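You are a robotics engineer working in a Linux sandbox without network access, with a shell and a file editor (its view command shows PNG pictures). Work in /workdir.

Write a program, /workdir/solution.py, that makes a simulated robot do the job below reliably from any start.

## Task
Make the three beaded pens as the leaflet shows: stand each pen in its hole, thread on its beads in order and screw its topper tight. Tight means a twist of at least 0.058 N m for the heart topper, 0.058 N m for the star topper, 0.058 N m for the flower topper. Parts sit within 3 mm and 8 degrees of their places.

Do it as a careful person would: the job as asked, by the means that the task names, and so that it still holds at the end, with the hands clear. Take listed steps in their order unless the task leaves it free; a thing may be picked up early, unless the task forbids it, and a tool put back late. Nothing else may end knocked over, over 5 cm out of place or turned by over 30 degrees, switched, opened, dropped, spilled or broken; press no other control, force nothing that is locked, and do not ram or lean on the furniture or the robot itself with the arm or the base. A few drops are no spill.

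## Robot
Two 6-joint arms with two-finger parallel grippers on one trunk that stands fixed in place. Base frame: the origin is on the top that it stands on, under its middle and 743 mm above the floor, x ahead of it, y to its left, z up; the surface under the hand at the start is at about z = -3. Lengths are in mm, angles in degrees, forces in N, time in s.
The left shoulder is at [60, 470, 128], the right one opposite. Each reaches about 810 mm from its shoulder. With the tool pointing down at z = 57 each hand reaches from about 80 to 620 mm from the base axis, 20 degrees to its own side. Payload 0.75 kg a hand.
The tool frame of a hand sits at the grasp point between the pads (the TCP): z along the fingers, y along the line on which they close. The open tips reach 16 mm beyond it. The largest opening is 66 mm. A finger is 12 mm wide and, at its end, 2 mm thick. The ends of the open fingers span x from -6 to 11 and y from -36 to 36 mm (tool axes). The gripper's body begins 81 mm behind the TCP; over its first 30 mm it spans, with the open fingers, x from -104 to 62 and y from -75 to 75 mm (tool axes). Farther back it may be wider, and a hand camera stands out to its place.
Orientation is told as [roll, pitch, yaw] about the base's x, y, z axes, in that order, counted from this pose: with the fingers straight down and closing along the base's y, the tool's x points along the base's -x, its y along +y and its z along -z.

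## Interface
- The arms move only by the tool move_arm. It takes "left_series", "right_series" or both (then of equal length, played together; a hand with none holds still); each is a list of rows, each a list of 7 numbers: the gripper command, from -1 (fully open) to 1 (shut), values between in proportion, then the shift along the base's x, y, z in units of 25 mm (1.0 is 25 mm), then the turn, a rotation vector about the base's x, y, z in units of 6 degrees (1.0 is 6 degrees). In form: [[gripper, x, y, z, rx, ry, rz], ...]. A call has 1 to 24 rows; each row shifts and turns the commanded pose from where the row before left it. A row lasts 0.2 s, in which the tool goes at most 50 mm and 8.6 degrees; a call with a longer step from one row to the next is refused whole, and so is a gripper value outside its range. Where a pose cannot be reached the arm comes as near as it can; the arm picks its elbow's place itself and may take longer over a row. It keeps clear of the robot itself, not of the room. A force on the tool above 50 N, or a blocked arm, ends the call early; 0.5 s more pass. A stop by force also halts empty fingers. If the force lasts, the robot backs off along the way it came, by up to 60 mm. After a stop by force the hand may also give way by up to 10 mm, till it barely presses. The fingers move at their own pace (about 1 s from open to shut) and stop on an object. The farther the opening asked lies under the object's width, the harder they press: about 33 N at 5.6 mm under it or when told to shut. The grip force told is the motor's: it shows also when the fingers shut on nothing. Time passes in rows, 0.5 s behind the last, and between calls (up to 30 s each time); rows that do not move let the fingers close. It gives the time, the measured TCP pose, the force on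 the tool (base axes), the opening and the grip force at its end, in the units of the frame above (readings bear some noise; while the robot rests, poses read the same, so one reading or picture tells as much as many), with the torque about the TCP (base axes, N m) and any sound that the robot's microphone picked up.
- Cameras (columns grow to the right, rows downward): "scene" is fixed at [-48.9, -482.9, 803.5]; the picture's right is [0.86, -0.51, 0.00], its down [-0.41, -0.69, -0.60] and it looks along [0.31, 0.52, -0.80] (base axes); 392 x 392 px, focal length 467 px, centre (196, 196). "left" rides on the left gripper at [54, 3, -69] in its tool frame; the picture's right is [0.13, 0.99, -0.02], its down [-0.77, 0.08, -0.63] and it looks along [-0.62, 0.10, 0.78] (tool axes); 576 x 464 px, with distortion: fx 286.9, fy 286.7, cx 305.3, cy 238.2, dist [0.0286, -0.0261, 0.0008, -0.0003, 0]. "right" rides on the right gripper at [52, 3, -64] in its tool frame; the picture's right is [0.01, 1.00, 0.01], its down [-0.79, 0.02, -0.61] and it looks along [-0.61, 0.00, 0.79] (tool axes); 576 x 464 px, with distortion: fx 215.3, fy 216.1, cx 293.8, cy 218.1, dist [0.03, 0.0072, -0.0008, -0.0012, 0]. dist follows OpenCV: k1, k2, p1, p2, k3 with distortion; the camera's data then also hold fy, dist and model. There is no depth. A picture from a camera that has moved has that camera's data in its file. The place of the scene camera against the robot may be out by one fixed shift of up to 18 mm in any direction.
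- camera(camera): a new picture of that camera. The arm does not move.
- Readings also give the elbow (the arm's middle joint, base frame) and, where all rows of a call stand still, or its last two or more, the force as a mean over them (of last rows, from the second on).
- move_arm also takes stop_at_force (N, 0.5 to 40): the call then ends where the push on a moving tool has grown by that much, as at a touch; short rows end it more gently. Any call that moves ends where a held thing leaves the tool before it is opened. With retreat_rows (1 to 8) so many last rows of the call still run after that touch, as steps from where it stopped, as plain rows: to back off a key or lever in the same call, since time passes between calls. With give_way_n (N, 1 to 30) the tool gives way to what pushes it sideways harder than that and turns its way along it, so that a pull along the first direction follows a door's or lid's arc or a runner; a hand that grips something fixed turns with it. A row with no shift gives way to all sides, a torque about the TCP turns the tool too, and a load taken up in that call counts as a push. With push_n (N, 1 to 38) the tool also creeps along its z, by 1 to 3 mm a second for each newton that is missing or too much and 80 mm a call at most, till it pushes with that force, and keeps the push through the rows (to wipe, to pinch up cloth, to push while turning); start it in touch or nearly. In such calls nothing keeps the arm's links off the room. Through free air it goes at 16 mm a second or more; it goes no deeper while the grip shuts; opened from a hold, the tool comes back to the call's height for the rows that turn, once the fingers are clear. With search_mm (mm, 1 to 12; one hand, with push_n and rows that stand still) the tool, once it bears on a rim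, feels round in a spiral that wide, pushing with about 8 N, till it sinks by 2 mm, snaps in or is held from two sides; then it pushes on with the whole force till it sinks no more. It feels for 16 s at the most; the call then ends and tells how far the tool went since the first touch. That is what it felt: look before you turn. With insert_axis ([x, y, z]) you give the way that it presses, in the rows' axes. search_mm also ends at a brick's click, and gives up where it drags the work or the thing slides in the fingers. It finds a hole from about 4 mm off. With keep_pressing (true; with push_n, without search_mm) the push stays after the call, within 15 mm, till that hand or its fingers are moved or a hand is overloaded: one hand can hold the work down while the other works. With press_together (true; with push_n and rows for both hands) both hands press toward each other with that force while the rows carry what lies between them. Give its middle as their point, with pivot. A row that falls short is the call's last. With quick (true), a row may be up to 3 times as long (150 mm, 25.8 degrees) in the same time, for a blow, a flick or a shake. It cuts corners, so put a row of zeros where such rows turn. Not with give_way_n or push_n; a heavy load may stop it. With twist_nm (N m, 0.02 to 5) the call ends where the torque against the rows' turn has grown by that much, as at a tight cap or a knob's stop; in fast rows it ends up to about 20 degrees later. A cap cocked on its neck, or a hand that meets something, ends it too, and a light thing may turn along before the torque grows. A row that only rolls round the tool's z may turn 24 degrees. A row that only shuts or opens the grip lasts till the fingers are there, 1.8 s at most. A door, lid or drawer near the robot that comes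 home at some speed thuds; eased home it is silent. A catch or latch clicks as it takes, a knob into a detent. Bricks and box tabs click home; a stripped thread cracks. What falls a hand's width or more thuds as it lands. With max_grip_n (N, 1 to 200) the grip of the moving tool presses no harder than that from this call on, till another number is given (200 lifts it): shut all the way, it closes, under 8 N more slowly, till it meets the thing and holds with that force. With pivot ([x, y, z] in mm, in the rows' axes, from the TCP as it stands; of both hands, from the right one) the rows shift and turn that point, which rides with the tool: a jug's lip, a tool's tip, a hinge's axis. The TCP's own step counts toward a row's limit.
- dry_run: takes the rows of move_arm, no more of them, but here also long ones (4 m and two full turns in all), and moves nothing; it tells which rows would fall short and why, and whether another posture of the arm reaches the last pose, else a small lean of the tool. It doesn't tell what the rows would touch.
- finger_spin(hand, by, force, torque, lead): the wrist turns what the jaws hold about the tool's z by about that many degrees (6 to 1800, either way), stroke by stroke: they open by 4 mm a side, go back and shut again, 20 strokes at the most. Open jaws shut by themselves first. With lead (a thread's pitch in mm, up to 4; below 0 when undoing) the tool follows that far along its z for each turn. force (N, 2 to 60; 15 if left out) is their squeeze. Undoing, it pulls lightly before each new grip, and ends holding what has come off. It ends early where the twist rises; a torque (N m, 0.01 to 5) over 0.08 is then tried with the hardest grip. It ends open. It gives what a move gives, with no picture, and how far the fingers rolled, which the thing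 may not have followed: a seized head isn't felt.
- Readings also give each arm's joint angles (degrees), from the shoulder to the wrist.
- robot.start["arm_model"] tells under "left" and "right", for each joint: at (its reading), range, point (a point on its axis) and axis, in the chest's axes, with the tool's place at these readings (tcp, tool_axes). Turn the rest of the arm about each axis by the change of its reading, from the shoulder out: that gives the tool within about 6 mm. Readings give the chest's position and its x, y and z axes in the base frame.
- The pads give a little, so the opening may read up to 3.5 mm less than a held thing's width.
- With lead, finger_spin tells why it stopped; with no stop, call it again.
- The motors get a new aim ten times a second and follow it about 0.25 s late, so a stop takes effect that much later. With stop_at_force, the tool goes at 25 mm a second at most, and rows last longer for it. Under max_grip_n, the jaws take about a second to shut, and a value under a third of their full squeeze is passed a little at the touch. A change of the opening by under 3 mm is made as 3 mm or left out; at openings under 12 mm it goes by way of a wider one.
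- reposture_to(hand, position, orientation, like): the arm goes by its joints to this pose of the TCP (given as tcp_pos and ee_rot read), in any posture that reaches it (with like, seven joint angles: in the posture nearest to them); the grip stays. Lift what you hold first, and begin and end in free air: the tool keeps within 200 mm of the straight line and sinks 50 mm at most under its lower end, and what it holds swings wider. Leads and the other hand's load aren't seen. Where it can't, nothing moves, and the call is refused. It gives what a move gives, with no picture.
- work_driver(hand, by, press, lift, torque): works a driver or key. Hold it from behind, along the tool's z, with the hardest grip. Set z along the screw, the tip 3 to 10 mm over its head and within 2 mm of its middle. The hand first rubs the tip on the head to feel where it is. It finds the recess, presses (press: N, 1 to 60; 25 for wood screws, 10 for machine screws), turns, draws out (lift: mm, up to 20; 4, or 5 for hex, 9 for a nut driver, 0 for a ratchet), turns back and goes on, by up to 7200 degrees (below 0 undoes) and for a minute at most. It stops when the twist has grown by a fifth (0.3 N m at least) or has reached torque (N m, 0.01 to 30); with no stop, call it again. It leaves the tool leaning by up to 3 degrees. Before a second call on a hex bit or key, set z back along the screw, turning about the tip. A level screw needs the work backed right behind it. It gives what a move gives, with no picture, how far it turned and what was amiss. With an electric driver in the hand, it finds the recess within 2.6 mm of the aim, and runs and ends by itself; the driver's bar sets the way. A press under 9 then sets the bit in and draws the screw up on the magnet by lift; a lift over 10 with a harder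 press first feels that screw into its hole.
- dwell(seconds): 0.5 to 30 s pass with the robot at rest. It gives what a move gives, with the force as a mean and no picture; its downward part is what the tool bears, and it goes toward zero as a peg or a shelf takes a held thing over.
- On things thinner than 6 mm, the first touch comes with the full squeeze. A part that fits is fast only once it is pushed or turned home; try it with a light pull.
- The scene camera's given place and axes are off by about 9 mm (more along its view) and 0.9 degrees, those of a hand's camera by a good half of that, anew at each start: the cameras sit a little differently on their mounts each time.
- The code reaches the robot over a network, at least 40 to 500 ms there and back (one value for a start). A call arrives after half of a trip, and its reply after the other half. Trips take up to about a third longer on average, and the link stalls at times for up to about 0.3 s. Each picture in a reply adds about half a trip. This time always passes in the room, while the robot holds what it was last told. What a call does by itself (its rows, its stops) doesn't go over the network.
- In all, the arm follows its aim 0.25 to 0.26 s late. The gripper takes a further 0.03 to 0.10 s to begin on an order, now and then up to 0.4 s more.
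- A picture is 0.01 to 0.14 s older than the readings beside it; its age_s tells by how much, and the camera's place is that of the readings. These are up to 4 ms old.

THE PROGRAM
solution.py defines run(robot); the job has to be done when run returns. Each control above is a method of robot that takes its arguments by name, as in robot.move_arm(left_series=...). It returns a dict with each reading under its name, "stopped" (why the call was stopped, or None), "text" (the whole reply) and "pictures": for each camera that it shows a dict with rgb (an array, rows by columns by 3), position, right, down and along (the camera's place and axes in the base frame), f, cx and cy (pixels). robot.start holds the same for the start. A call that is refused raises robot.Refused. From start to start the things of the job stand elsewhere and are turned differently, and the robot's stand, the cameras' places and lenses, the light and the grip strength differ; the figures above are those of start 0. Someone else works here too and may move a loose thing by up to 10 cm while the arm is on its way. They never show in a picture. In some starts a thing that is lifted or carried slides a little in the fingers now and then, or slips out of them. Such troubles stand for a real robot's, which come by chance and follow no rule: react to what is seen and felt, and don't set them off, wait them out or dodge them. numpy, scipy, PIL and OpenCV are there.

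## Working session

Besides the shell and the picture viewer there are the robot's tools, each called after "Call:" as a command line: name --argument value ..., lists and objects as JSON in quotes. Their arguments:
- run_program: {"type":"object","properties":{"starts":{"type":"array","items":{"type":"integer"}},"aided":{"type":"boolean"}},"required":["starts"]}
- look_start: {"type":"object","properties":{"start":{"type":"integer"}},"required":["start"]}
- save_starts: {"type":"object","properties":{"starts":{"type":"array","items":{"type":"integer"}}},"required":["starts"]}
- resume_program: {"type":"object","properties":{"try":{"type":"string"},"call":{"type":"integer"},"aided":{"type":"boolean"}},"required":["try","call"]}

Start 0 reads:
t: 0.0
left_tcp_pos: [344.3, 83.7, 236.7]
left_ee_rot: [0.7, 0.5, -0.1]
left_force: [-0.8, 0.9, 0.0]
left_moment: [-0.01, -0.03, 0.0]
left_gripper_width: 65.9
left_grip_force: 0.0
left_joint angles: [53.6, 27.4, 0.0, 49.2, 0.0, 104.3, 53.5]
left_elbow: [172.9, 316.0, 366.8]
right_tcp_pos: [381.6, -265.5, 238.4]
right_ee_rot: [-0.4, 0.6, 0.0]
right_force: [-0.4, -0.4, -0.3]
right_moment: [0.04, -0.02, 0.02]
right_gripper_width: 65.9
right_grip_force: 0.1
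right_joint angles: [32.5, 4.7, 0.0, 82.3, 0.0, 93.8, 32.4]
right_elbow: [131.1, -425.0, 422.0]
chest position: [0.0, 0.0, 128.1]
chest axes: [[1.0, -0.0002, 0.0], [0.0002, 1.0, 0.0], [0.0, 0.0, 1.0]]
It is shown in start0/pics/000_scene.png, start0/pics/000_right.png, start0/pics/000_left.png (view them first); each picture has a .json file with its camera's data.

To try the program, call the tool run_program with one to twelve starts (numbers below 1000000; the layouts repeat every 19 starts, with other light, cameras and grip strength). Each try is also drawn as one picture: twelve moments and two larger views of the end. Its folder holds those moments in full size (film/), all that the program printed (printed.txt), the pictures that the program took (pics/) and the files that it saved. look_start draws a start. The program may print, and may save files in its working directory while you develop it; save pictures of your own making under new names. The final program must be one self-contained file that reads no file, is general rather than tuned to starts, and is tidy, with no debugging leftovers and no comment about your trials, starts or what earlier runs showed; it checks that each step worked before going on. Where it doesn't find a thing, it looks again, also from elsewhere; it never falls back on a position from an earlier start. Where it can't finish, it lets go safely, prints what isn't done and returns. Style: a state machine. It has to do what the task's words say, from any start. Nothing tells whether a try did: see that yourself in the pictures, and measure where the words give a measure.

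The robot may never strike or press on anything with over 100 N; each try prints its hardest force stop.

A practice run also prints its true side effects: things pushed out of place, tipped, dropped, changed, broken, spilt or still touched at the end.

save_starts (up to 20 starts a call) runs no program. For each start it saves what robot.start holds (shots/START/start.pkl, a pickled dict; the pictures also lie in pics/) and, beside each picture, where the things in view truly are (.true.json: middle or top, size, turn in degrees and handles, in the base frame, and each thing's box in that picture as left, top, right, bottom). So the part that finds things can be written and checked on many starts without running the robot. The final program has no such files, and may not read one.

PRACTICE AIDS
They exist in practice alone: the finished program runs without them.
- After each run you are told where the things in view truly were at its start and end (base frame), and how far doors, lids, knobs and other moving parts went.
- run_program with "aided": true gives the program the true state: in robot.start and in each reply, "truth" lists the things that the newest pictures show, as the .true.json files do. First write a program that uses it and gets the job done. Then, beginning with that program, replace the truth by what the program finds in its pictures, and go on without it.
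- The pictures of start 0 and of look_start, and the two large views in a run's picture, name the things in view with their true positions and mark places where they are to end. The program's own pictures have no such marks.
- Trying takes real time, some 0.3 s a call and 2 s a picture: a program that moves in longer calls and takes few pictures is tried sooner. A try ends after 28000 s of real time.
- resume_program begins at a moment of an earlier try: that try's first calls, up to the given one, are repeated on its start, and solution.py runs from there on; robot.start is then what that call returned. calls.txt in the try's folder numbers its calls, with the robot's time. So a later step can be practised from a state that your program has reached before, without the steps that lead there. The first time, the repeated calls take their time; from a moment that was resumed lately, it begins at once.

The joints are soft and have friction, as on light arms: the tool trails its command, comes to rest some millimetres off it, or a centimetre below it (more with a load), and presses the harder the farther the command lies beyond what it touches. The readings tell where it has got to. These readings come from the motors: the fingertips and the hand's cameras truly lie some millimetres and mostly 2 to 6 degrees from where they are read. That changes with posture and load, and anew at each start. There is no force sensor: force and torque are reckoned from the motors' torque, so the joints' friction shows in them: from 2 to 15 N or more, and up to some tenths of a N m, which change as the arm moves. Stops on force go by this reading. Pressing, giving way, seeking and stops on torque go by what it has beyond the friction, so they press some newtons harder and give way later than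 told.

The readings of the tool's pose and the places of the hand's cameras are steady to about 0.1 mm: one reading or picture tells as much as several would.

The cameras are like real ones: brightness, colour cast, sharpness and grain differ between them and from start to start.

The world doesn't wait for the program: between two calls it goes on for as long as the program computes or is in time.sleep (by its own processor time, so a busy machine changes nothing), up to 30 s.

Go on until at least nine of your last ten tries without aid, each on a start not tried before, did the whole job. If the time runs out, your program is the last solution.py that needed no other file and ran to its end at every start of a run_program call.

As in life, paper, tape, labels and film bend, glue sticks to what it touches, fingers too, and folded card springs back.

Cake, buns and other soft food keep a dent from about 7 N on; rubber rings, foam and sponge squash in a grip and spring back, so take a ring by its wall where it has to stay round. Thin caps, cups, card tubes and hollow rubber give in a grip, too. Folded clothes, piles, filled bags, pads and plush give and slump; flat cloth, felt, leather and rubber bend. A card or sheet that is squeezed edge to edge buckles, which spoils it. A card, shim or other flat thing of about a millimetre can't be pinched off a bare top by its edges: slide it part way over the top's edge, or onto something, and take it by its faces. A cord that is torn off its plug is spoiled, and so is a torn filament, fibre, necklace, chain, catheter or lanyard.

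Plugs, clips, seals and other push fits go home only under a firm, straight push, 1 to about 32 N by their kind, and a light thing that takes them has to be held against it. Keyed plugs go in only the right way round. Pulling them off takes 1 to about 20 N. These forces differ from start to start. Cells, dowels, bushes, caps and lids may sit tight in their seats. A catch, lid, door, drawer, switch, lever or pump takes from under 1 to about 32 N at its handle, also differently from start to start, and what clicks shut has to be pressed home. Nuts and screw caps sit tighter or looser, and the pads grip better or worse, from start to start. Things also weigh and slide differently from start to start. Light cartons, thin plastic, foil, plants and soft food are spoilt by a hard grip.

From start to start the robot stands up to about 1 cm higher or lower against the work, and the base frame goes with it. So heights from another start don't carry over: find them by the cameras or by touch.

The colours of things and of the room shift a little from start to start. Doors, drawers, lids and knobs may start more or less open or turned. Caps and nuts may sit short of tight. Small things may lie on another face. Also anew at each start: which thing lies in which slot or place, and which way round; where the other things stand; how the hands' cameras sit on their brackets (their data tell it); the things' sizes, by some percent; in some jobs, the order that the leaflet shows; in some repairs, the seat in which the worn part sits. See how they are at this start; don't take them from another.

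```bash
cd /workdir && ls -laR . | head -50 && cat start0/pics/*.json; nproc; free -g; python3 -c "import cv2, scipy, numpy; print(cv2.__version__, scipy.__version__, numpy.__version__)"; pip list 2>/dev/null
```

```text
.:
total 16
drwxr-xr-x  4 agent agent 4096 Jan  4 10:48 .
drwxr-xr-x 22 root  root  4096 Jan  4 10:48 ..
drwxr-xr-x  2 agent agent 4096 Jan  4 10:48 pics
drwxr-xr-x  3 agent agent 4096 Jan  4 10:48 start0

./pics:
total 8
drwxr-xr-x 2 agent agent 4096 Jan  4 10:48 .
drwxr-xr-x 4 agent agent 4096 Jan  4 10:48 ..

./start0:
total 12
drwxr-xr-x 3 agent agent 4096 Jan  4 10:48 .
drwxr-xr-x 4 agent agent 4096 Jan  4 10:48 ..
drwxr-xr-x 2 agent agent 4096 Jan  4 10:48 pics

./start0/pics:
total 980
drwxr-xr-x 2 agent agent   4096 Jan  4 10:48 .
drwxr-xr-x 3 agent agent   4096 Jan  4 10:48 ..
-rw-r--r-- 1 agent agent    272 Jan  1  1970 000_left.json
-rw-r--r-- 1 agent agent 355780 Jan  1  1970 000_left.png
-rw-r--r-- 1 agent agent    274 Jan  1  1970 000_right.json
-rw-r--r-- 1 agent agent 368198 Jan  1  1970 000_right.png
-rw-r--r-- 1 agent agent    195 Jan  1  1970 000_scene.json
-rw-r--r-- 1 agent agent 255718 Jan  1  1970 000_scene.png
{"position": [292.0, 86.5, 306.0], "right": [-0.1233, 0.9916, 0.0382], "down": [0.7777, 0.0727, 0.6243], "along": [0.6163, 0.1067, -0.7802], "f": 286.9, "cx": 305.3, "cy": 238.2, "fy": 286.7, "dist": [0.0286, -0.0261, 0.0008, -0.0003, 0], "model": "radial", "age_s": 0.02}{"position": [328.8, -263.2, 303.9], "right": [-0.015, 0.9998, -0.0145], "down": [0.8007, 0.0207, 0.5987], "along": [0.5989, -0.0027, -0.8008], "f": 215.3, "cx": 293.8, "cy": 218.1, "fy": 216.1, "dist": [0.03, 0.0072, -0.0008, -0.0012, 0], "model": "radial", "age_s": 0.038}{"position": [-48.9, -482.9, 803.5], "right": [0.8582, -0.5133, 0.0], "down": [-0.4102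, -0.6857, -0.6014], "along": [0.3087, 0.5161, -0.799], "f": 467.2, "cx": 196.0, "cy": 196.0, "age_s": 0.034}2
               total        used        free      shared  buff/cache   available
Mem:               3           0           3           0           0           3
Swap:              0           0           0
4.12.0 1.16.1 2.3.5
```

View /workdir/start0/pics/000_scene.png

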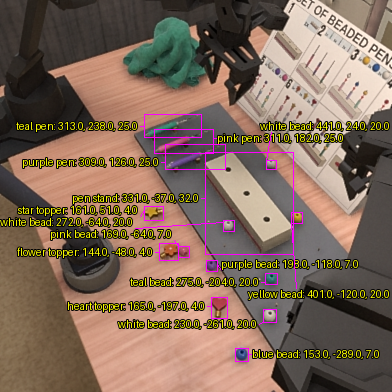

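View /workdir/start0/pics/000_right.png

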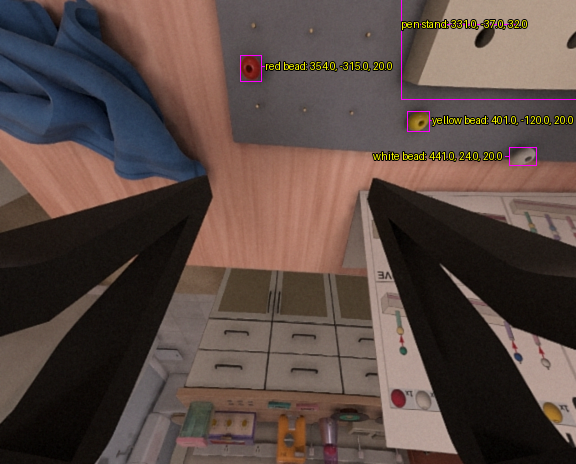

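View /workdir/start0/pics/000_left.png

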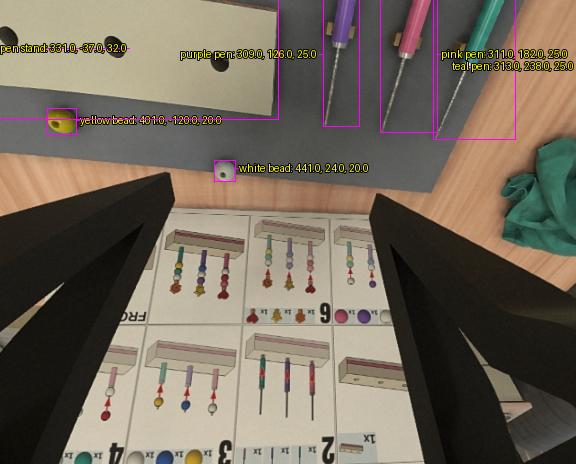

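Call:
save_starts --starts '[0,1,2,3,4,5,6,7,8,9,10,11,12,13,14,15,16,17,18]'

```text
shots/0: start.pkl, pics/000_scene.true.json, pics/000_right.true.json, pics/000_left.true.json
shots/1: start.pkl, pics/000_scene.true.json, pics/000_right.true.json, pics/000_left.true.json
shots/2: start.pkl, pics/000_scene.true.json, pics/000_right.true.json, pics/000_left.true.json
shots/3: start.pkl, pics/000_scene.true.json, pics/000_right.true.json, pics/000_left.true.json
shots/4: start.pkl, pics/000_scene.true.json, pics/000_right.true.json, pics/000_left.true.json
shots/5: start.pkl, pics/000_scene.true.json, pics/000_right.true.json, pics/000_left.true.json
shots/6: start.pkl, pics/000_scene.true.json, pics/000_right.true.json, pics/000_left.true.json
shots/7: start.pkl, pics/000_scene.true.json, pics/000_right.true.json, pics/000_left.true.json
shots/8: start.pkl, pics/000_scene.true.json, pics/000_right.true.json, pics/000_left.true.json
shots/9: start.pkl, pics/000_scene.true.json, pics/000_right.true.json, pics/000_left.true.json
shots/10: start.pkl, pics/000_scene.true.json, pics/000_right.true.json, pics/000_left.true.json
shots/11: start.pkl, pics/000_scene.true.json, pics/000_right.true.json, pics/000_left.true.json
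shots/12: start.pkl, pics/000_scene.true.json, pics/000_right.true.json, pics/000_left.true.json
shots/13: start.pkl, pics/000_scene.true.json, pics/000_right.true.json, pics/000_left.true.json
shots/14: start.pkl, pics/000_scene.true.json, pics/000_right.true.json, pics/000_left.true.json
shots/15: start.pkl, pics/000_scene.true.json, pics/000_right.true.json, pics/000_left.true.json
shots/16: start.pkl, pics/000_scene.true.json, pics/000_right.true.json, pics/000_left.true.json
shots/17: start.pkl, pics/000_scene.true.json, pics/000_right.true.json, pics/000_left.true.json
shots/18: start.pkl, pics/000_scene.true.json, pics/000_right.true.json, pics/000_left.true.json
```

Call:
look_start --start 1

```text
t: 0.0
left_tcp_pos: [346.9, 74.4, 234.0]
left_ee_rot: [0.6, 0.4, 0.0]
left_force: [0.2, 0.8, -0.1]
left_moment: [-0.03, -0.04, 0.02]
left_gripper_width: 65.9
left_grip_force: 0.0
left_joint angles: [54.0, 29.8, 0.0, 45.7, 0.0, 105.3, 54.0]
left_elbow: [178.2, 306.9, 358.8]
right_tcp_pos: [370.2, -337.6, 261.6]
right_ee_rot: [-0.4, 0.6, 0.1]
right_force: [-0.1, 0.0, 0.8]
right_moment: [-0.02, 0.05, 0.0]
right_gripper_width: 65.9
right_grip_force: 0.1
right_joint angles: [23.2, -3.5, 0.0, 87.7, -0.1, 96.5, 23.1]
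right_elbow: [98.0, -453.9, 430.9]
chest position: [0.1, -0.0, 128.0]
chest axes: [[1.0, 0.0004, 0.0], [-0.0004, 1.0, 0.0], [0.0, 0.0, 1.0]]
pictures: runs/002_start1/pics/000_scene.png, runs/002_start1/pics/000_right.png, runs/002_start1/pics/000_left.png
```

```bash
cd /workdir && cat shots/0/pics/000_scene.true.json; echo; python3 -c "
import pickle
d=pickle.load(open('shots/0/start.pkl','rb'))
for k,v in d.items():
    if k=='pictures':
        for c,p in v.items():
            print(c,{a:(b if a!='rgb' else b.shape) for a,b in p.items()})
    else: print(k,repr(v))
"; ls shots/0/pics
```

```text
{"time_s": 0.0, "things": [{"name": "pink pen", "centre": [311.0, 182.0, 25.0], "size": [13.0, 13.0, 151.0], "yaw": -92.0, "tilt": 90, "foot_top_z": [18.0, 32.0], "box": [154, 129, 213, 153]}, {"name": "white bead", "centre": [230.0, -261.0, 20.0], "size": [20.0, 20.0, 19.0], "yaw": -2.0, "tilt": 0, "foot_top_z": [10.0, 29.0], "box": [263, 309, 276, 322]}, {"name": "red bead", "centre": [354.0, -315.0, 20.0], "size": [20.0, 20.0, 19.0], "yaw": 25.0, "tilt": 0, "foot_top_z": [10.0, 29.0]}, {"name": "pink bead", "centre": [169.0, -64.0, 7.0], "size": [20.0, 20.0, 19.0], "yaw": -93.0, "tilt": 66, "foot_top_z": [-6.0, 20.0], "box": [178, 246, 189, 257]}, {"name": "purple pen", "centre": [309.0, 126.0, 25.0], "size": [13.0, 13.0, 151.0], "yaw": -92.0, "tilt": 90, "foot_top_z": [18.0, 32.0], "box": [165, 144, 225, 169]}, {"name": "blue bead", "centre": [153.0, -289.0, 7.0], "size": [20.0, 20.0, 19.0], "yaw": -149.0, "tilt": 0, "foot_top_z": [-3.0, 16.0], "box": [235, 348, 248, 361]}, {"name": "white bead", "centre": [441.0, 24.0, 20.0], "size": [20.0, 20.0, 19.0], "yaw": 5.0, "tilt": 0, "foot_top_z": [10.0, 29.0], "box": [266, 160, 276, 169]}, {"name": "purple bead", "centre": [198.0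, -118.0, 7.0], "size": [20.0, 20.0, 19.0], "yaw": 102.0, "tilt": 0, "foot_top_z": [-3.0, 16.0], "box": [206, 260, 217, 271]}, {"name": "teal pen", "centre": [313.0, 238.0, 25.0], "size": [13.0, 13.0, 151.0], "yaw": -92.0, "tilt": 90, "foot_top_z": [18.0, 32.0], "box": [144, 114, 201, 137]}, {"name": "yellow bead", "centre": [401.0, -120.0, 20.0], "size": [20.0, 20.0, 19.0], "yaw": 160.0, "tilt": 0, "foot_top_z": [10.0, 29.0], "box": [291, 212, 302, 223]}, {"name": "teal bead", "centre": [275.0, -204.0, 20.0], "size": [20.0, 20.0, 19.0], "yaw": -23.0, "tilt": 0, "foot_top_z": [10.0, 29.0], "box": [265, 273, 277, 284]}, {"name": "white bead", "centre": [272.0, -64.0, 20.0], "size": [20.0, 20.0, 19.0], "yaw": -142.0, "tilt": 0, "foot_top_z": [10.0, 29.0], "box": [223, 220, 234, 231]}, {"name": "heart topper", "centre": [165.0, -197.0, 4.0], "size": [29.0, 13.0, 35.0], "yaw": 141.0, "tilt": 90, "foot_top_z": [-3.0, 10.0], "box": [211, 297, 227, 318]}, {"name": "star topper", "centre": [161.0, 51.0, 4.0], "size": [30.0, 13.0, 38.0], "yaw": -112.0, "tilt": 90, "foot_top_z": [-3.0, 10.0], "box": [144, 206, 163, 220]}, {"name": "flower topper", "centre": [144.0, -48.0, 4.0], "size": [26.0, 13.0, 38.0], "yaw": 99.0, "tilt": 90, "foot_top_z": [-3.0, 10.0], "box": [159, 243, 178, 260]}, {"name": "pen stand", "centre": [331.0, -37.0, 32.0], "size": [223.0, 68.0, 45.0], "yaw": -92.0, "tilt": 0, "foot_top_z": [10.0, 54.0], "box": [205, 152, 293, 254]}]}
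stopped None
text 't: 0.0\nleft_tcp_pos: [344.3, 83.7, 236.7]\nleft_ee_rot: [0.7, 0.5, -0.1]\nleft_force: [-0.8, 0.9, 0.0]\nleft_moment: [-0.01, -0.03, 0.0]\nleft_gripper_width: 65.9\nleft_grip_force: 0.0\nleft_joint angles: [53.6, 27.4, 0.0, 49.2, 0.0, 104.3, 53.5]\nleft_elbow: [172.9, 316.0, 366.8]\nright_tcp_pos: [381.6, -265.5, 238.4]\nright_ee_rot: [-0.4, 0.6, 0.0]\nright_force: [-0.4, -0.4, -0.3]\nright_moment: [0.04, -0.02, 0.02]\nright_gripper_width: 65.9\nright_grip_force: 0.1\nright_joint angles: [32.5, 4.7, 0.0, 82.3, 0.0, 93.8, 32.4]\nright_elbow: [131.1, -425.0, 422.0]\nchest position: [0.0, 0.0, 128.1]\nchest axes: [[1.0, -0.0002, 0.0], [0.0002, 1.0, 0.0], [0.0, 0.0, 1.0]]'
t 0.0
left_tcp_pos [344.3, 83.7, 236.7]
left_ee_rot [0.7, 0.5, -0.1]
left_force [-0.8, 0.9, 0.0]
left_moment [-0.01, -0.03, 0.0]
left_gripper_width 65.9
left_grip_force 0.0
left_joint angles [53.6, 27.4, 0.0, 49.2, 0.0, 104.3, 53.5]
left_elbow [172.9, 316.0, 366.8]
right_tcp_pos [381.6, -265.5, 238.4]
right_ee_rot [-0.4, 0.6, 0.0]
right_force [-0.4, -0.4, -0.3]
right_moment [0.04, -0.02, 0.02]
right_gripper_width 65.9
right_grip_force 0.1
right_joint angles [32.5, 4.7, 0.0, 82.3, 0.0, 93.8, 32.4]
right_elbow [131.1, -425.0, 422.0]
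chest position [0.0, 0.0, 128.1]
chest axes [[1.0, -0.0002, 0.0], [0.0002, 1.0, 0.0], [0.0, 0.0, 1.0]]
scene {'position': array([ -48.9, -482.9,  803.5]), 'right': array([ 0.8582, -0.5133,  0.    ]), 'down': array([-0.4102, -0.6857, -0.6014]), 'along': array([ 0.3087,  0.5161, -0.799 ]), 'f': 467.2, 'cx': 196.0, 'cy': 196.0, 'age_s': 0.034, 'rgb': (392, 392, 3)}
right {'position': array([ 328.8, -263.2,  303.9]), 'right': array([-0.015 ,  0.9998, -0.0145]), 'down': array([0.8007, 0.0207, 0.5987]), 'along': array([ 0.5989, -0.0027, -0.8008]), 'f': 215.3, 'cx': 293.8, 'cy': 218.1, 'fy': 216.1, 'dist': array([ 0.03  ,  0.0072, -0.0008, -0.0012,  0.    ]), 'model': 'radial', 'age_s': 0.038, 'rgb': (464, 576, 3)}
left {'position': array([292. ,  86.5, 306. ]), 'right': array([-0.1233,  0.9916,  0.0382]), 'down': array([0.7777, 0.0727, 0.6243]), 'along': array([ 0.6163,  0.1067, -0.7802]), 'f': 286.9, 'cx': 305.3, 'cy': 238.2, 'fy': 286.7, 'dist': array([ 0.0286, -0.0261,  0.0008, -0.0003,  0.    ]), 'model': 'radial', 'age_s': 0.02, 'rgb': (464, 576, 3)}
arm_model {'left': {'at': [53.64, 27.41, 0.0, 49.2, 0.04, 104.34, 53.51], 'range': [[-175.0, 175.0], [-104.0, 70.0], [0.0, 0.0], [2.0, 178.0], [-175.0, 175.0], [-105.0, 126.0], [-175.0, 175.0]], 'point': [[60.0, 470.0, -48.0], [60.0, 470.0, 0.0], [60.0, 470.0, 0.0], [173.2, 316.2, 239.0], [288.5, 159.5, 285.3], [346.2, 81.2, 308.4], [345.1, 82.5, 203.7]], 'axis': [[0.0, 0.0, -1.0], [0.8053, 0.5928, 0.0], [0.0, 0.0, 0.0], [0.8053, 0.5928, 0.0], [-0.5767, 0.7834, -0.2316], [0.8054, 0.5927, -0.0007], [0.0104, -0.013, 0.9999]], 'slides': [False, False, False, False, False, False, False], 'tcp': [344.2, 83.8, 108.7], 'tool_axes': [[-1.0, 0.0016, 0.0096], [0.0017, 0.9999, 0.0129], [-0.0096, 0.0129, -0.9999]]}, 'right': {'at': [32.47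, 4.7, 0.0, 82.26, -0.03, 93.77, 32.41], 'range': [[-175.0, 175.0], [-104.0, 70.0], [0.0, 0.0], [2.0, 178.0], [-175.0, 175.0], [-105.0, 126.0], [-175.0, 175.0]], 'point': [[60.0, -470.0, -48.0], [60.0, -470.0, 0.0], [60.0, -470.0, 0.0], [130.8, -424.9, 294.1], [299.3, -317.7, 304.8], [383.5, -264.1, 310.1], [382.4, -264.9, 205.3]], 'axis': [[0.0, 0.0, 1.0], [-0.5369, 0.8436, 0.0], [0.0, 0.0, 0.0], [-0.5369, 0.8436, 0.0], [0.8424, 0.5362, 0.053], [-0.5369, 0.8437, -0.0006], [-0.0104, -0.0073, -0.9999]], 'slides': [False, False, False, False, False, False, False], 'tcp': [381.5, -265.6, 110.3], 'tool_axes': [[-1.0, -0.0003, 0.0096], [-0.0004, 1.0, -0.0073], [-0.0096, -0.0073, -0.9999]]}}
000_left.json
000_left.png
000_left.true.json
000_right.json
000_right.png
000_right.true.json
000_scene.json
000_scene.png
000_scene.true.json
```

```bash
cd /workdir && mkdir -p tmp && python3 -c "
import pickle,cv2,numpy as np
ims=[]
for s in range(19):
    d=pickle.load(open(f'shots/{s}/start.pkl','rb'))
    ims.append(np.array(d['pictures']['scene']['rgb'])[:,:,::-1])
ims.append(ims[0]*0)
for k in range(2):
    a=ims[k*10:k*10+10]+[ims[0]*0]*2
    cv2.imwrite(f'tmp/scenes{k}.png',np.vstack([np.hstack(a[i*4:i*4+4]) for i in range(3)]))
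cv2.imwrite('tmp/s0.png',cv2.resize(ims[0],None,fx=3,fy=3,interpolation=cv2.INTER_CUBIC))
"
```

```text
(no output)
```

View /workdir/tmp/scenes0.png

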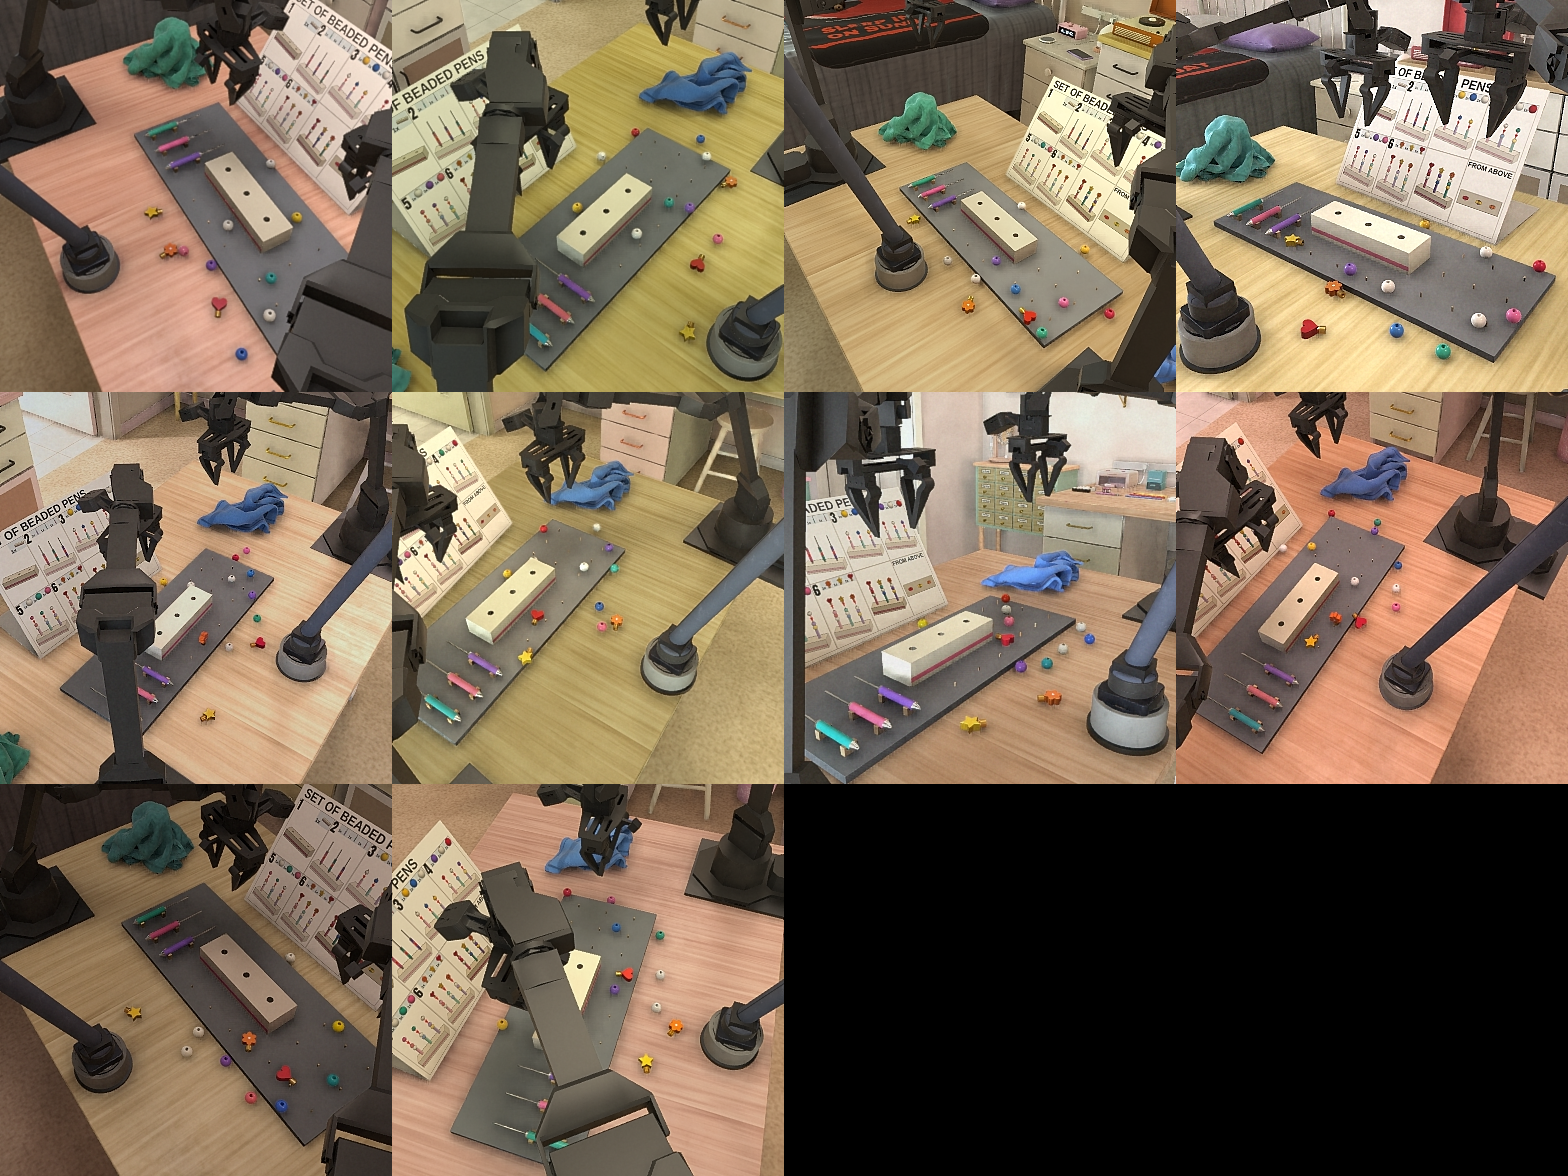

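View /workdir/tmp/scenes1.png

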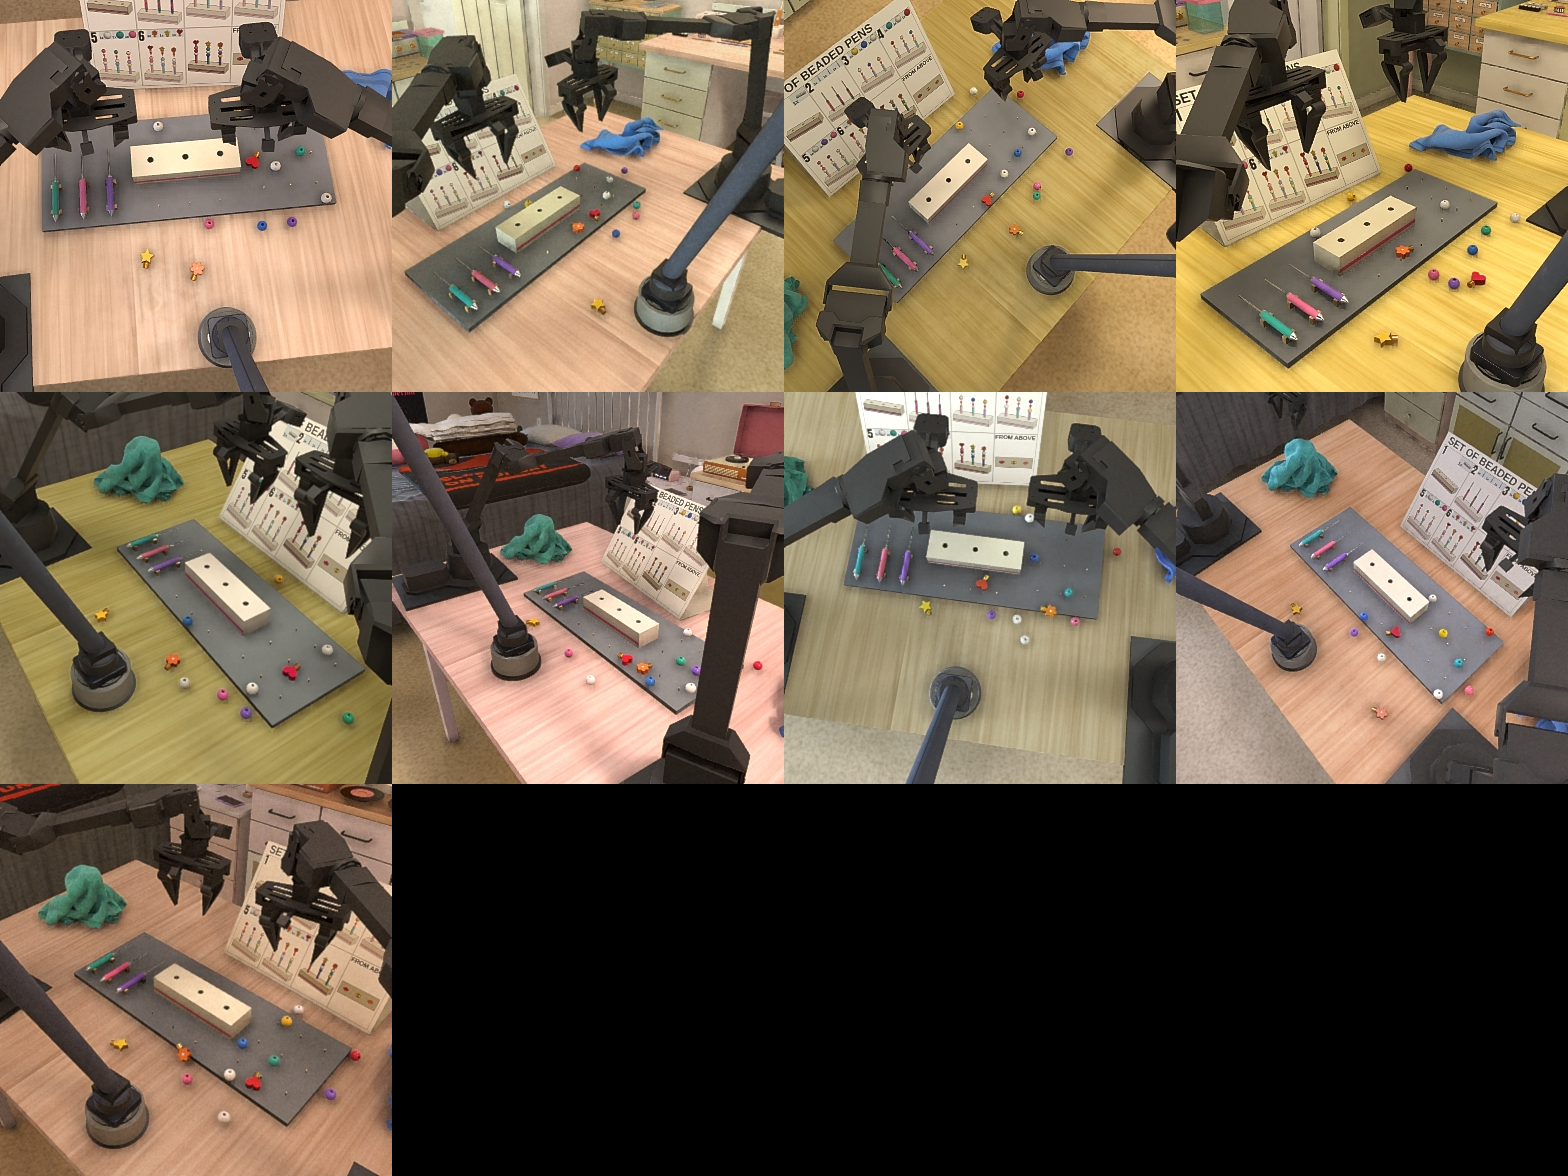

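View /workdir/tmp/s0.png

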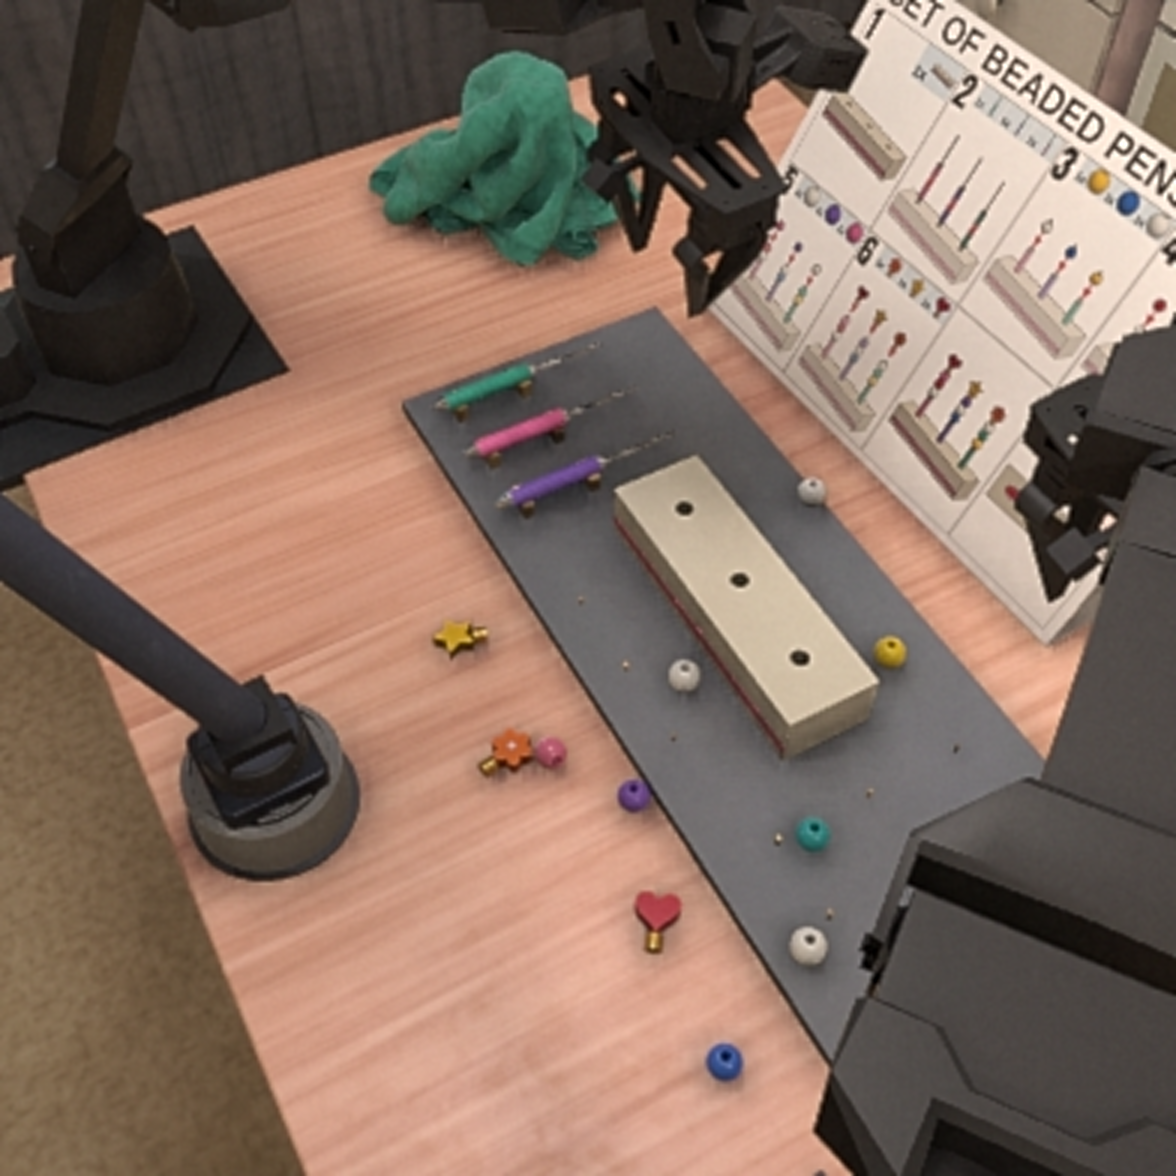

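```bash
cd /workdir && python3 -c "
import json,pickle
import numpy as np
from collections import defaultdict
T=defaultdict(list)
for s in range(19):
    d=json.load(open(f'shots/{s}/pics/000_scene.true.json'))
    print(s,len(d['things']),end='; ')
    for t in d['things']:
        T[t['name']].append((s,t))
print()
for n in sorted(T):
    print(n)
    if 'bead' in n:
        print('  ',' '.join(f\"{s}:({t['centre'][0]:.0f},{t['centre'][1]:.0f},{t['centre'][2]:.0f})\"+(f\"T{t['tilt']}\" if t['tilt'] else '') for s,t in T[n]), set(tuple(t['size']) for s,t in T[n]))
    else:
        print('  ',' '.join(f\"{s}:({t['centre'][0]:.0f},{t['centre'][1]:.0f},{t['centre'][2]:.0f})y{t['yaw']:.0f}T{t['tilt']}\" for s,t in T[n]), set(tuple(t['size']) for s,t in T[n]))
for s in range(19):
    d=pickle.load(open(f'shots/{s}/start.pkl','rb'))
    print(s,d['left_tcp_pos'],d['right_tcp_pos'],[ (c,d['pictures'][c]['f'],d['pictures'][c]['rgb'].shape[:2]) for c in ('left','right','scene')], d['pictures']['scene']['position'])
"
```

```text
0 16; 1 16; 2 16; 3 16; 4 16; 5 16; 6 16; 7 16; 8 16; 9 16; 10 16; 11 16; 12 16; 13 16; 14 16; 15 16; 16 16; 17 16; 18 16; 
blue bead
   0:(153,-289,7) 1:(295,-380,6) 2:(143,-197,19) 3:(177,-173,4) 4:(231,-161,19) 5:(203,-45,1)T180 6:(166,-210,1) 7:(174,-253,8) 8:(218,-257,17) 9:(287,-191,13) 10:(202,-101,4) 11:(197,-109,3) 12:(252,-159,15) 13:(185,-208,4) 14:(195,23,18) 15:(194,-222,12) 16:(313,-134,15) 17:(180,-60,13) 18:(261,-92,20) {(18.0, 18.0, 18.0), (17.0, 17.0, 17.0), (19.0, 19.0, 19.0), (18.0, 18.0, 17.0), (19.0, 19.0, 18.0), (20.0, 20.0, 19.0)}
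flower topper
   0:(144,-48,4)y99T90 1:(184,-302,3)y-27T90 2:(55,-160,4)y-53T90 3:(187,-37,1)y175T90 4:(197,91,27)y-82T0 5:(148,-33,-2)y28T90 6:(120,7,-2)y-45T90 7:(199,-34,30)y14T0 8:(252,-123,14)y139T90 9:(106,5,-2)y-19T90 10:(130,41,1)y61T90 11:(273,-60,12)y-94T90 12:(122,-15,0)y106T90 13:(262,-115,12)y170T90 14:(120,-32,4)y111T90 15:(212,-181,9)y-91T90 16:(198,-177,12)y-12T90 17:(42,-254,-2)y22T90 18:(179,-9,13)y-35T104 {(26.0, 13.0, 39.0), (25.0, 12.0, 36.0), (25.0, 12.0, 37.0), (23.0, 11.0, 34.0), (26.0, 13.0, 38.0), (24.0, 12.0, 36.0), (24.0, 12.0, 35.0), (23.0, 12.0, 35.0)}
heart topper
   0:(165,-197,4)y141T90 1:(133,-96,3)y-171T90 2:(120,-252,16)y-1T90 3:(102,-80,1)y-143T90 4:(101,16,5)y-35T90 5:(284,70,10)y26T90 6:(282,-93,10)y-91T90 7:(164,-67,12)y-103T117 8:(265,-220,14)y-169T90 9:(234,-77,10)y-77T90 10:(342,-108,14)y-124T90 11:(268,-120,12)y57T90 12:(221,-25,12)y-176T90 13:(137,-145,1)y-2T90 14:(272,-180,15)y-82T90 15:(196,-132,9)y8T90 16:(244,-29,12)y-112T90 17:(202,-142,10)y53T90 18:(200,-157,17)y-76T90 {(26.0, 11.0, 32.0), (26.0, 12.0, 32.0), (29.0, 13.0, 36.0), (28.0, 12.0, 34.0), (27.0, 12.0, 33.0), (29.0, 13.0, 35.0), (26.0, 11.0, 31.0), (27.0, 12.0, 32.0)}
pen kit board
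   10:(351,34,8)y-92T0 {(595.0, 226.0, 26.0)}
pen stand
   0:(331,-37,32)y-92T0 1:(311,-60,29)y-92T0 3:(313,6,29)y-86T0 4:(274,86,30)y-88T0 5:(350,69,25)y-85T0 6:(333,22,26)y-88T0 7:(281,-18,33)y-85T0 8:(326,-14,30)y-89T0 9:(317,29,25)y-89T0 10:(351,34,29)y-92T0 11:(349,-16,27)y-89T0 12:(312,18,26)y-88T0 13:(331,-95,26)y-89T0 14:(296,36,30)y-94T0 15:(271,-11,24)y-85T0 16:(305,-4,27)y-91T0 18:(306,41,32)y-96T0 {(200.0, 61.0, 40.0), (213.0, 65.0, 43.0), (205.0, 63.0, 41.0), (214.0, 65.0, 43.0), (218.0, 66.0, 44.0), (202.0, 62.0, 40.0), (218.0, 67.0, 44.0), (197.0, 60.0, 39.0), (206.0, 63.0, 41.0), (211.0, 64.0, 42.0), (216.0, 66.0, 43.0), (227.0, 69.0, 45.0), (199.0, 61.0, 40.0), (204.0, 62.0, 41.0), (207.0, 63.0, 41.0), (223.0, 68.0, 45.0)}
pink bead
   0:(169,-64,7)T66 1:(132,-160,6) 2:(193,-278,19) 3:(301,-287,17) 4:(295,-243,8) 5:(164,-3,1) 6:(318,-158,13) 7:(114,-144,8) 8:(188,-211,4) 9:(326,-279,1) 10:(219,3,4) 11:(201,-193,3) 12:(161,-132,3)T114 13:(193,-108,4) 14:(148,-142,7) 15:(110,-40,0) 16:(182,-238,4) 17:(226,-366,1)T90 18:(136,-50,7) {(18.0, 18.0, 18.0), (17.0, 17.0, 17.0), (19.0, 19.0, 19.0), (18.0, 18.0, 17.0), (19.0, 19.0, 18.0), (20.0, 20.0, 19.0)}
pink pen
   0:(311,182,25)y-92T90 1:(292,137,22)y-92T90 2:(215,159,24)y-94T90 3:(269,217,22)y-86T90 4:(242,280,24)y-88T90 5:(303,277,18)y-85T90 6:(300,229,18)y-88T90 7:(237,187,25)y-85T90 8:(295,208,22)y-89T90 9:(284,238,18)y-89T90 10:(330,246,22)y-92T90 11:(317,186,20)y-88T90 12:(281,217,19)y-88T90 13:(301,97,19)y-89T90 14:(283,235,23)y-94T90 15:(227,187,17)y-85T90 16:(281,198,20)y-91T90 17:(272,167,19)y-93T90 18:(301,256,25)y-96T90 {(12.0, 12.0, 145.0), (11.0, 11.0, 135.0), (12.0, 12.0, 148.0), (12.0, 12.0, 138.0), (13.0, 13.0, 151.0), (12.0, 12.0, 144.0), (13.0, 13.0, 154.0), (12.0, 12.0, 147.0), (12.0, 12.0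, 137.0), (12.0, 12.0, 140.0), (11.0, 11.0, 133.0), (12.0, 12.0, 143.0), (12.0, 12.0, 139.0), (12.0, 12.0, 146.0)}
purple bead
   0:(198,-118,7) 1:(207,-184,17) 2:(163,-116,19) 3:(228,-31,17) 4:(187,-97,19) 5:(293,-208,13) 6:(206,-40,1) 7:(280,-309,20) 8:(194,-127,4) 9:(242,-32,14)T3 10:(203,-162,4) 11:(349,-343,3) 12:(166,-255,3) 13:(156,-113,4) 14:(155,-193,7) 15:(294,-249,12) 16:(174,-56,4) 17:(135,-71,1) 18:(260,-280,7) {(18.0, 18.0, 18.0), (17.0, 17.0, 17.0), (19.0, 19.0, 19.0), (18.0, 18.0, 17.0), (19.0, 19.0, 18.0), (20.0, 20.0, 19.0)}
purple pen
   0:(309,126,25)y-92T90 1:(290,86,22)y-92T90 2:(212,108,24)y-94T90 3:(273,162,22)y-86T90 4:(243,230,24)y-88T90 5:(308,223,18)y-85T90 6:(302,176,18)y-88T90 7:(242,133,25)y-85T90 8:(296,150,22)y-89T90 9:(286,184,18)y-89T90 10:(328,192,22)y-92T90 11:(318,132,20)y-89T90 12:(282,165,19)y-88T90 13:(302,47,19)y-89T90 14:(280,184,23)y-94T90 15:(232,135,17)y-85T90 16:(280,146,20)y-91T90 17:(269,112,19)y-93T90 18:(295,201,25)y-96T90 {(12.0, 12.0, 145.0), (11.0, 11.0, 135.0), (12.0, 12.0, 148.0), (12.0, 12.0, 138.0), (13.0, 13.0, 151.0), (12.0, 12.0, 144.0), (13.0, 13.0, 154.0), (12.0, 12.0, 147.0), (12.0, 12.0, 137.0), (12.0, 12.0, 140.0), (11.0, 11.0, 133.0), (12.0, 12.0, 143.0), (12.0, 12.0, 139.0), (12.0, 12.0, 146.0)}
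red bead
   0:(354,-315,20) 1:(420,-312,6) 2:(250,-345,7) 3:(441,-259,17) 4:(303,-201,8) 5:(470,-162,13) 6:(398,-255,13) 7:(421,-311,8) 8:(460,-308,5)T47 9:(429,-258,13) 11:(448,-249,15) 12:(363,-290,3) 13:(457,-361,4) 14:(413,-238,7)T47 15:(426,-301,0) 16:(354,-319,4)T114 17:(376,-311,13) 18:(373,-283,8)T66 {(18.0, 18.0, 18.0), (17.0, 17.0, 17.0), (19.0, 19.0, 19.0), (18.0, 18.0, 17.0), (19.0, 19.0, 18.0), (20.0, 20.0, 19.0)}
star topper
   0:(161,51,4)y-112T90 1:(79,32,3)y-166T90 2:(105,117,4)y82T90 3:(226,111,14)y-158T90 4:(83,234,5)y-21T90 5:(233,155,10)y-161T90 6:(168,132,-2)y141T90 7:(212,35,17)y177T90 8:(105,67,1)y28T90 9:(140,95,-2)y19T90 10:(167,134,1)y77T90 11:(95,73,0)y72T90 12:(157,126,0)y-139T90 13:(159,48,1)y135T90 14:(77,148,4)y-60T90 15:(100,119,-3)y44T90 16:(173,89,1)y126T90 17:(74,85,-2)y-4T90 18:(127,113,4)y21T90 {(29.0, 12.0, 37.0), (27.0, 11.0, 34.0), (30.0, 12.0, 37.0), (28.0, 12.0, 35.0), (29.0, 12.0, 36.0), (31.0, 13.0, 39.0), (30.0, 13.0, 38.0), (27.0, 12.0, 35.0)}
teal bead
   0:(275,-204,20) 1:(245,-172,17) 2:(113,-298,19) 3:(186,-246,4)T180 4:(142,-48,8) 5:(246,-165,1)T66 6:(178,-78,1) 7:(299,-350,8) 8:(327,-272,17) 9:(190,-212,1) 10:(347,-206,17) 11:(225,-229,3) 12:(145,-113,3) 13:(200,-274,4) 14:(281,-298,7) 15:(289,-209,12) 16:(243,-218,15) 17:(255,-309,13) 18:(259,-164,20) {(18.0, 18.0, 18.0), (17.0, 17.0, 17.0), (19.0, 19.0, 19.0), (18.0, 18.0, 17.0), (19.0, 19.0, 18.0), (20.0, 20.0, 19.0)}
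teal pen
   0:(313,238,25)y-92T90 1:(294,187,22)y-92T90 2:(219,210,24)y-94T90 3:(265,272,22)y-86T90 4:(240,330,24)y-88T90 5:(298,332,18)y-85T90 6:(298,283,18)y-88T90 7:(233,240,25)y-85T90 8:(295,265,22)y-89T90 9:(283,292,18)y-89T90 10:(331,300,22)y-92T90 11:(316,237,20)y-89T90 12:(279,268,19)y-88T90 13:(300,147,19)y-89T90 14:(286,286,23)y-94T90 15:(223,238,17)y-85T90 16:(281,250,20)y-91T90 17:(275,222,19)y-93T90 18:(307,311,25)y-96T90 {(12.0, 12.0, 145.0), (11.0, 11.0, 135.0), (12.0, 12.0, 148.0), (12.0, 12.0, 138.0), (13.0, 13.0, 151.0), (12.0, 12.0, 144.0), (13.0, 13.0, 154.0), (12.0, 12.0, 147.0), (12.0, 12.0, 137.0), (12.0, 12.0, 140.0), (11.0, 11.0, 133.0), (12.0, 12.0, 143.0), (12.0, 12.0, 139.0), (12.0, 12.0, 146.0)}
teal t-shirtTraceback (most recent call last):
  File "<string>", line 17, in <module>
    print('  ',' '.join(f"{s}:({t['centre'][0]:.0f},{t['centre'][1]:.0f},{t['centre'][2]:.0f})y{t['yaw']:.0f}T{t['tilt']}" for s,t in T[n]), set(tuple(t['size']) for s,t in T[n]))
               ~~~~~~~~^^^^^^^^^^^^^^^^^^^^^^^^^^^^^^^^^^^^^^^^^^^^^^^^^^^^^^^^^^^^^^^^^^^^^^^^^^^^^^^^^^^^^^^^^^^^^^^^^^^^^^^^^^^^^^^^^^^^
  File "<string>", line 17, in <genexpr>
    print('  ',' '.join(f"{s}:({t['centre'][0]:.0f},{t['centre'][1]:.0f},{t['centre'][2]:.0f})y{t['yaw']:.0f}T{t['tilt']}" for s,t in T[n]), set(tuple(t['size']) for s,t in T[n]))
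                                                                                                ~^^^^^^^
KeyError: 'yaw'
```

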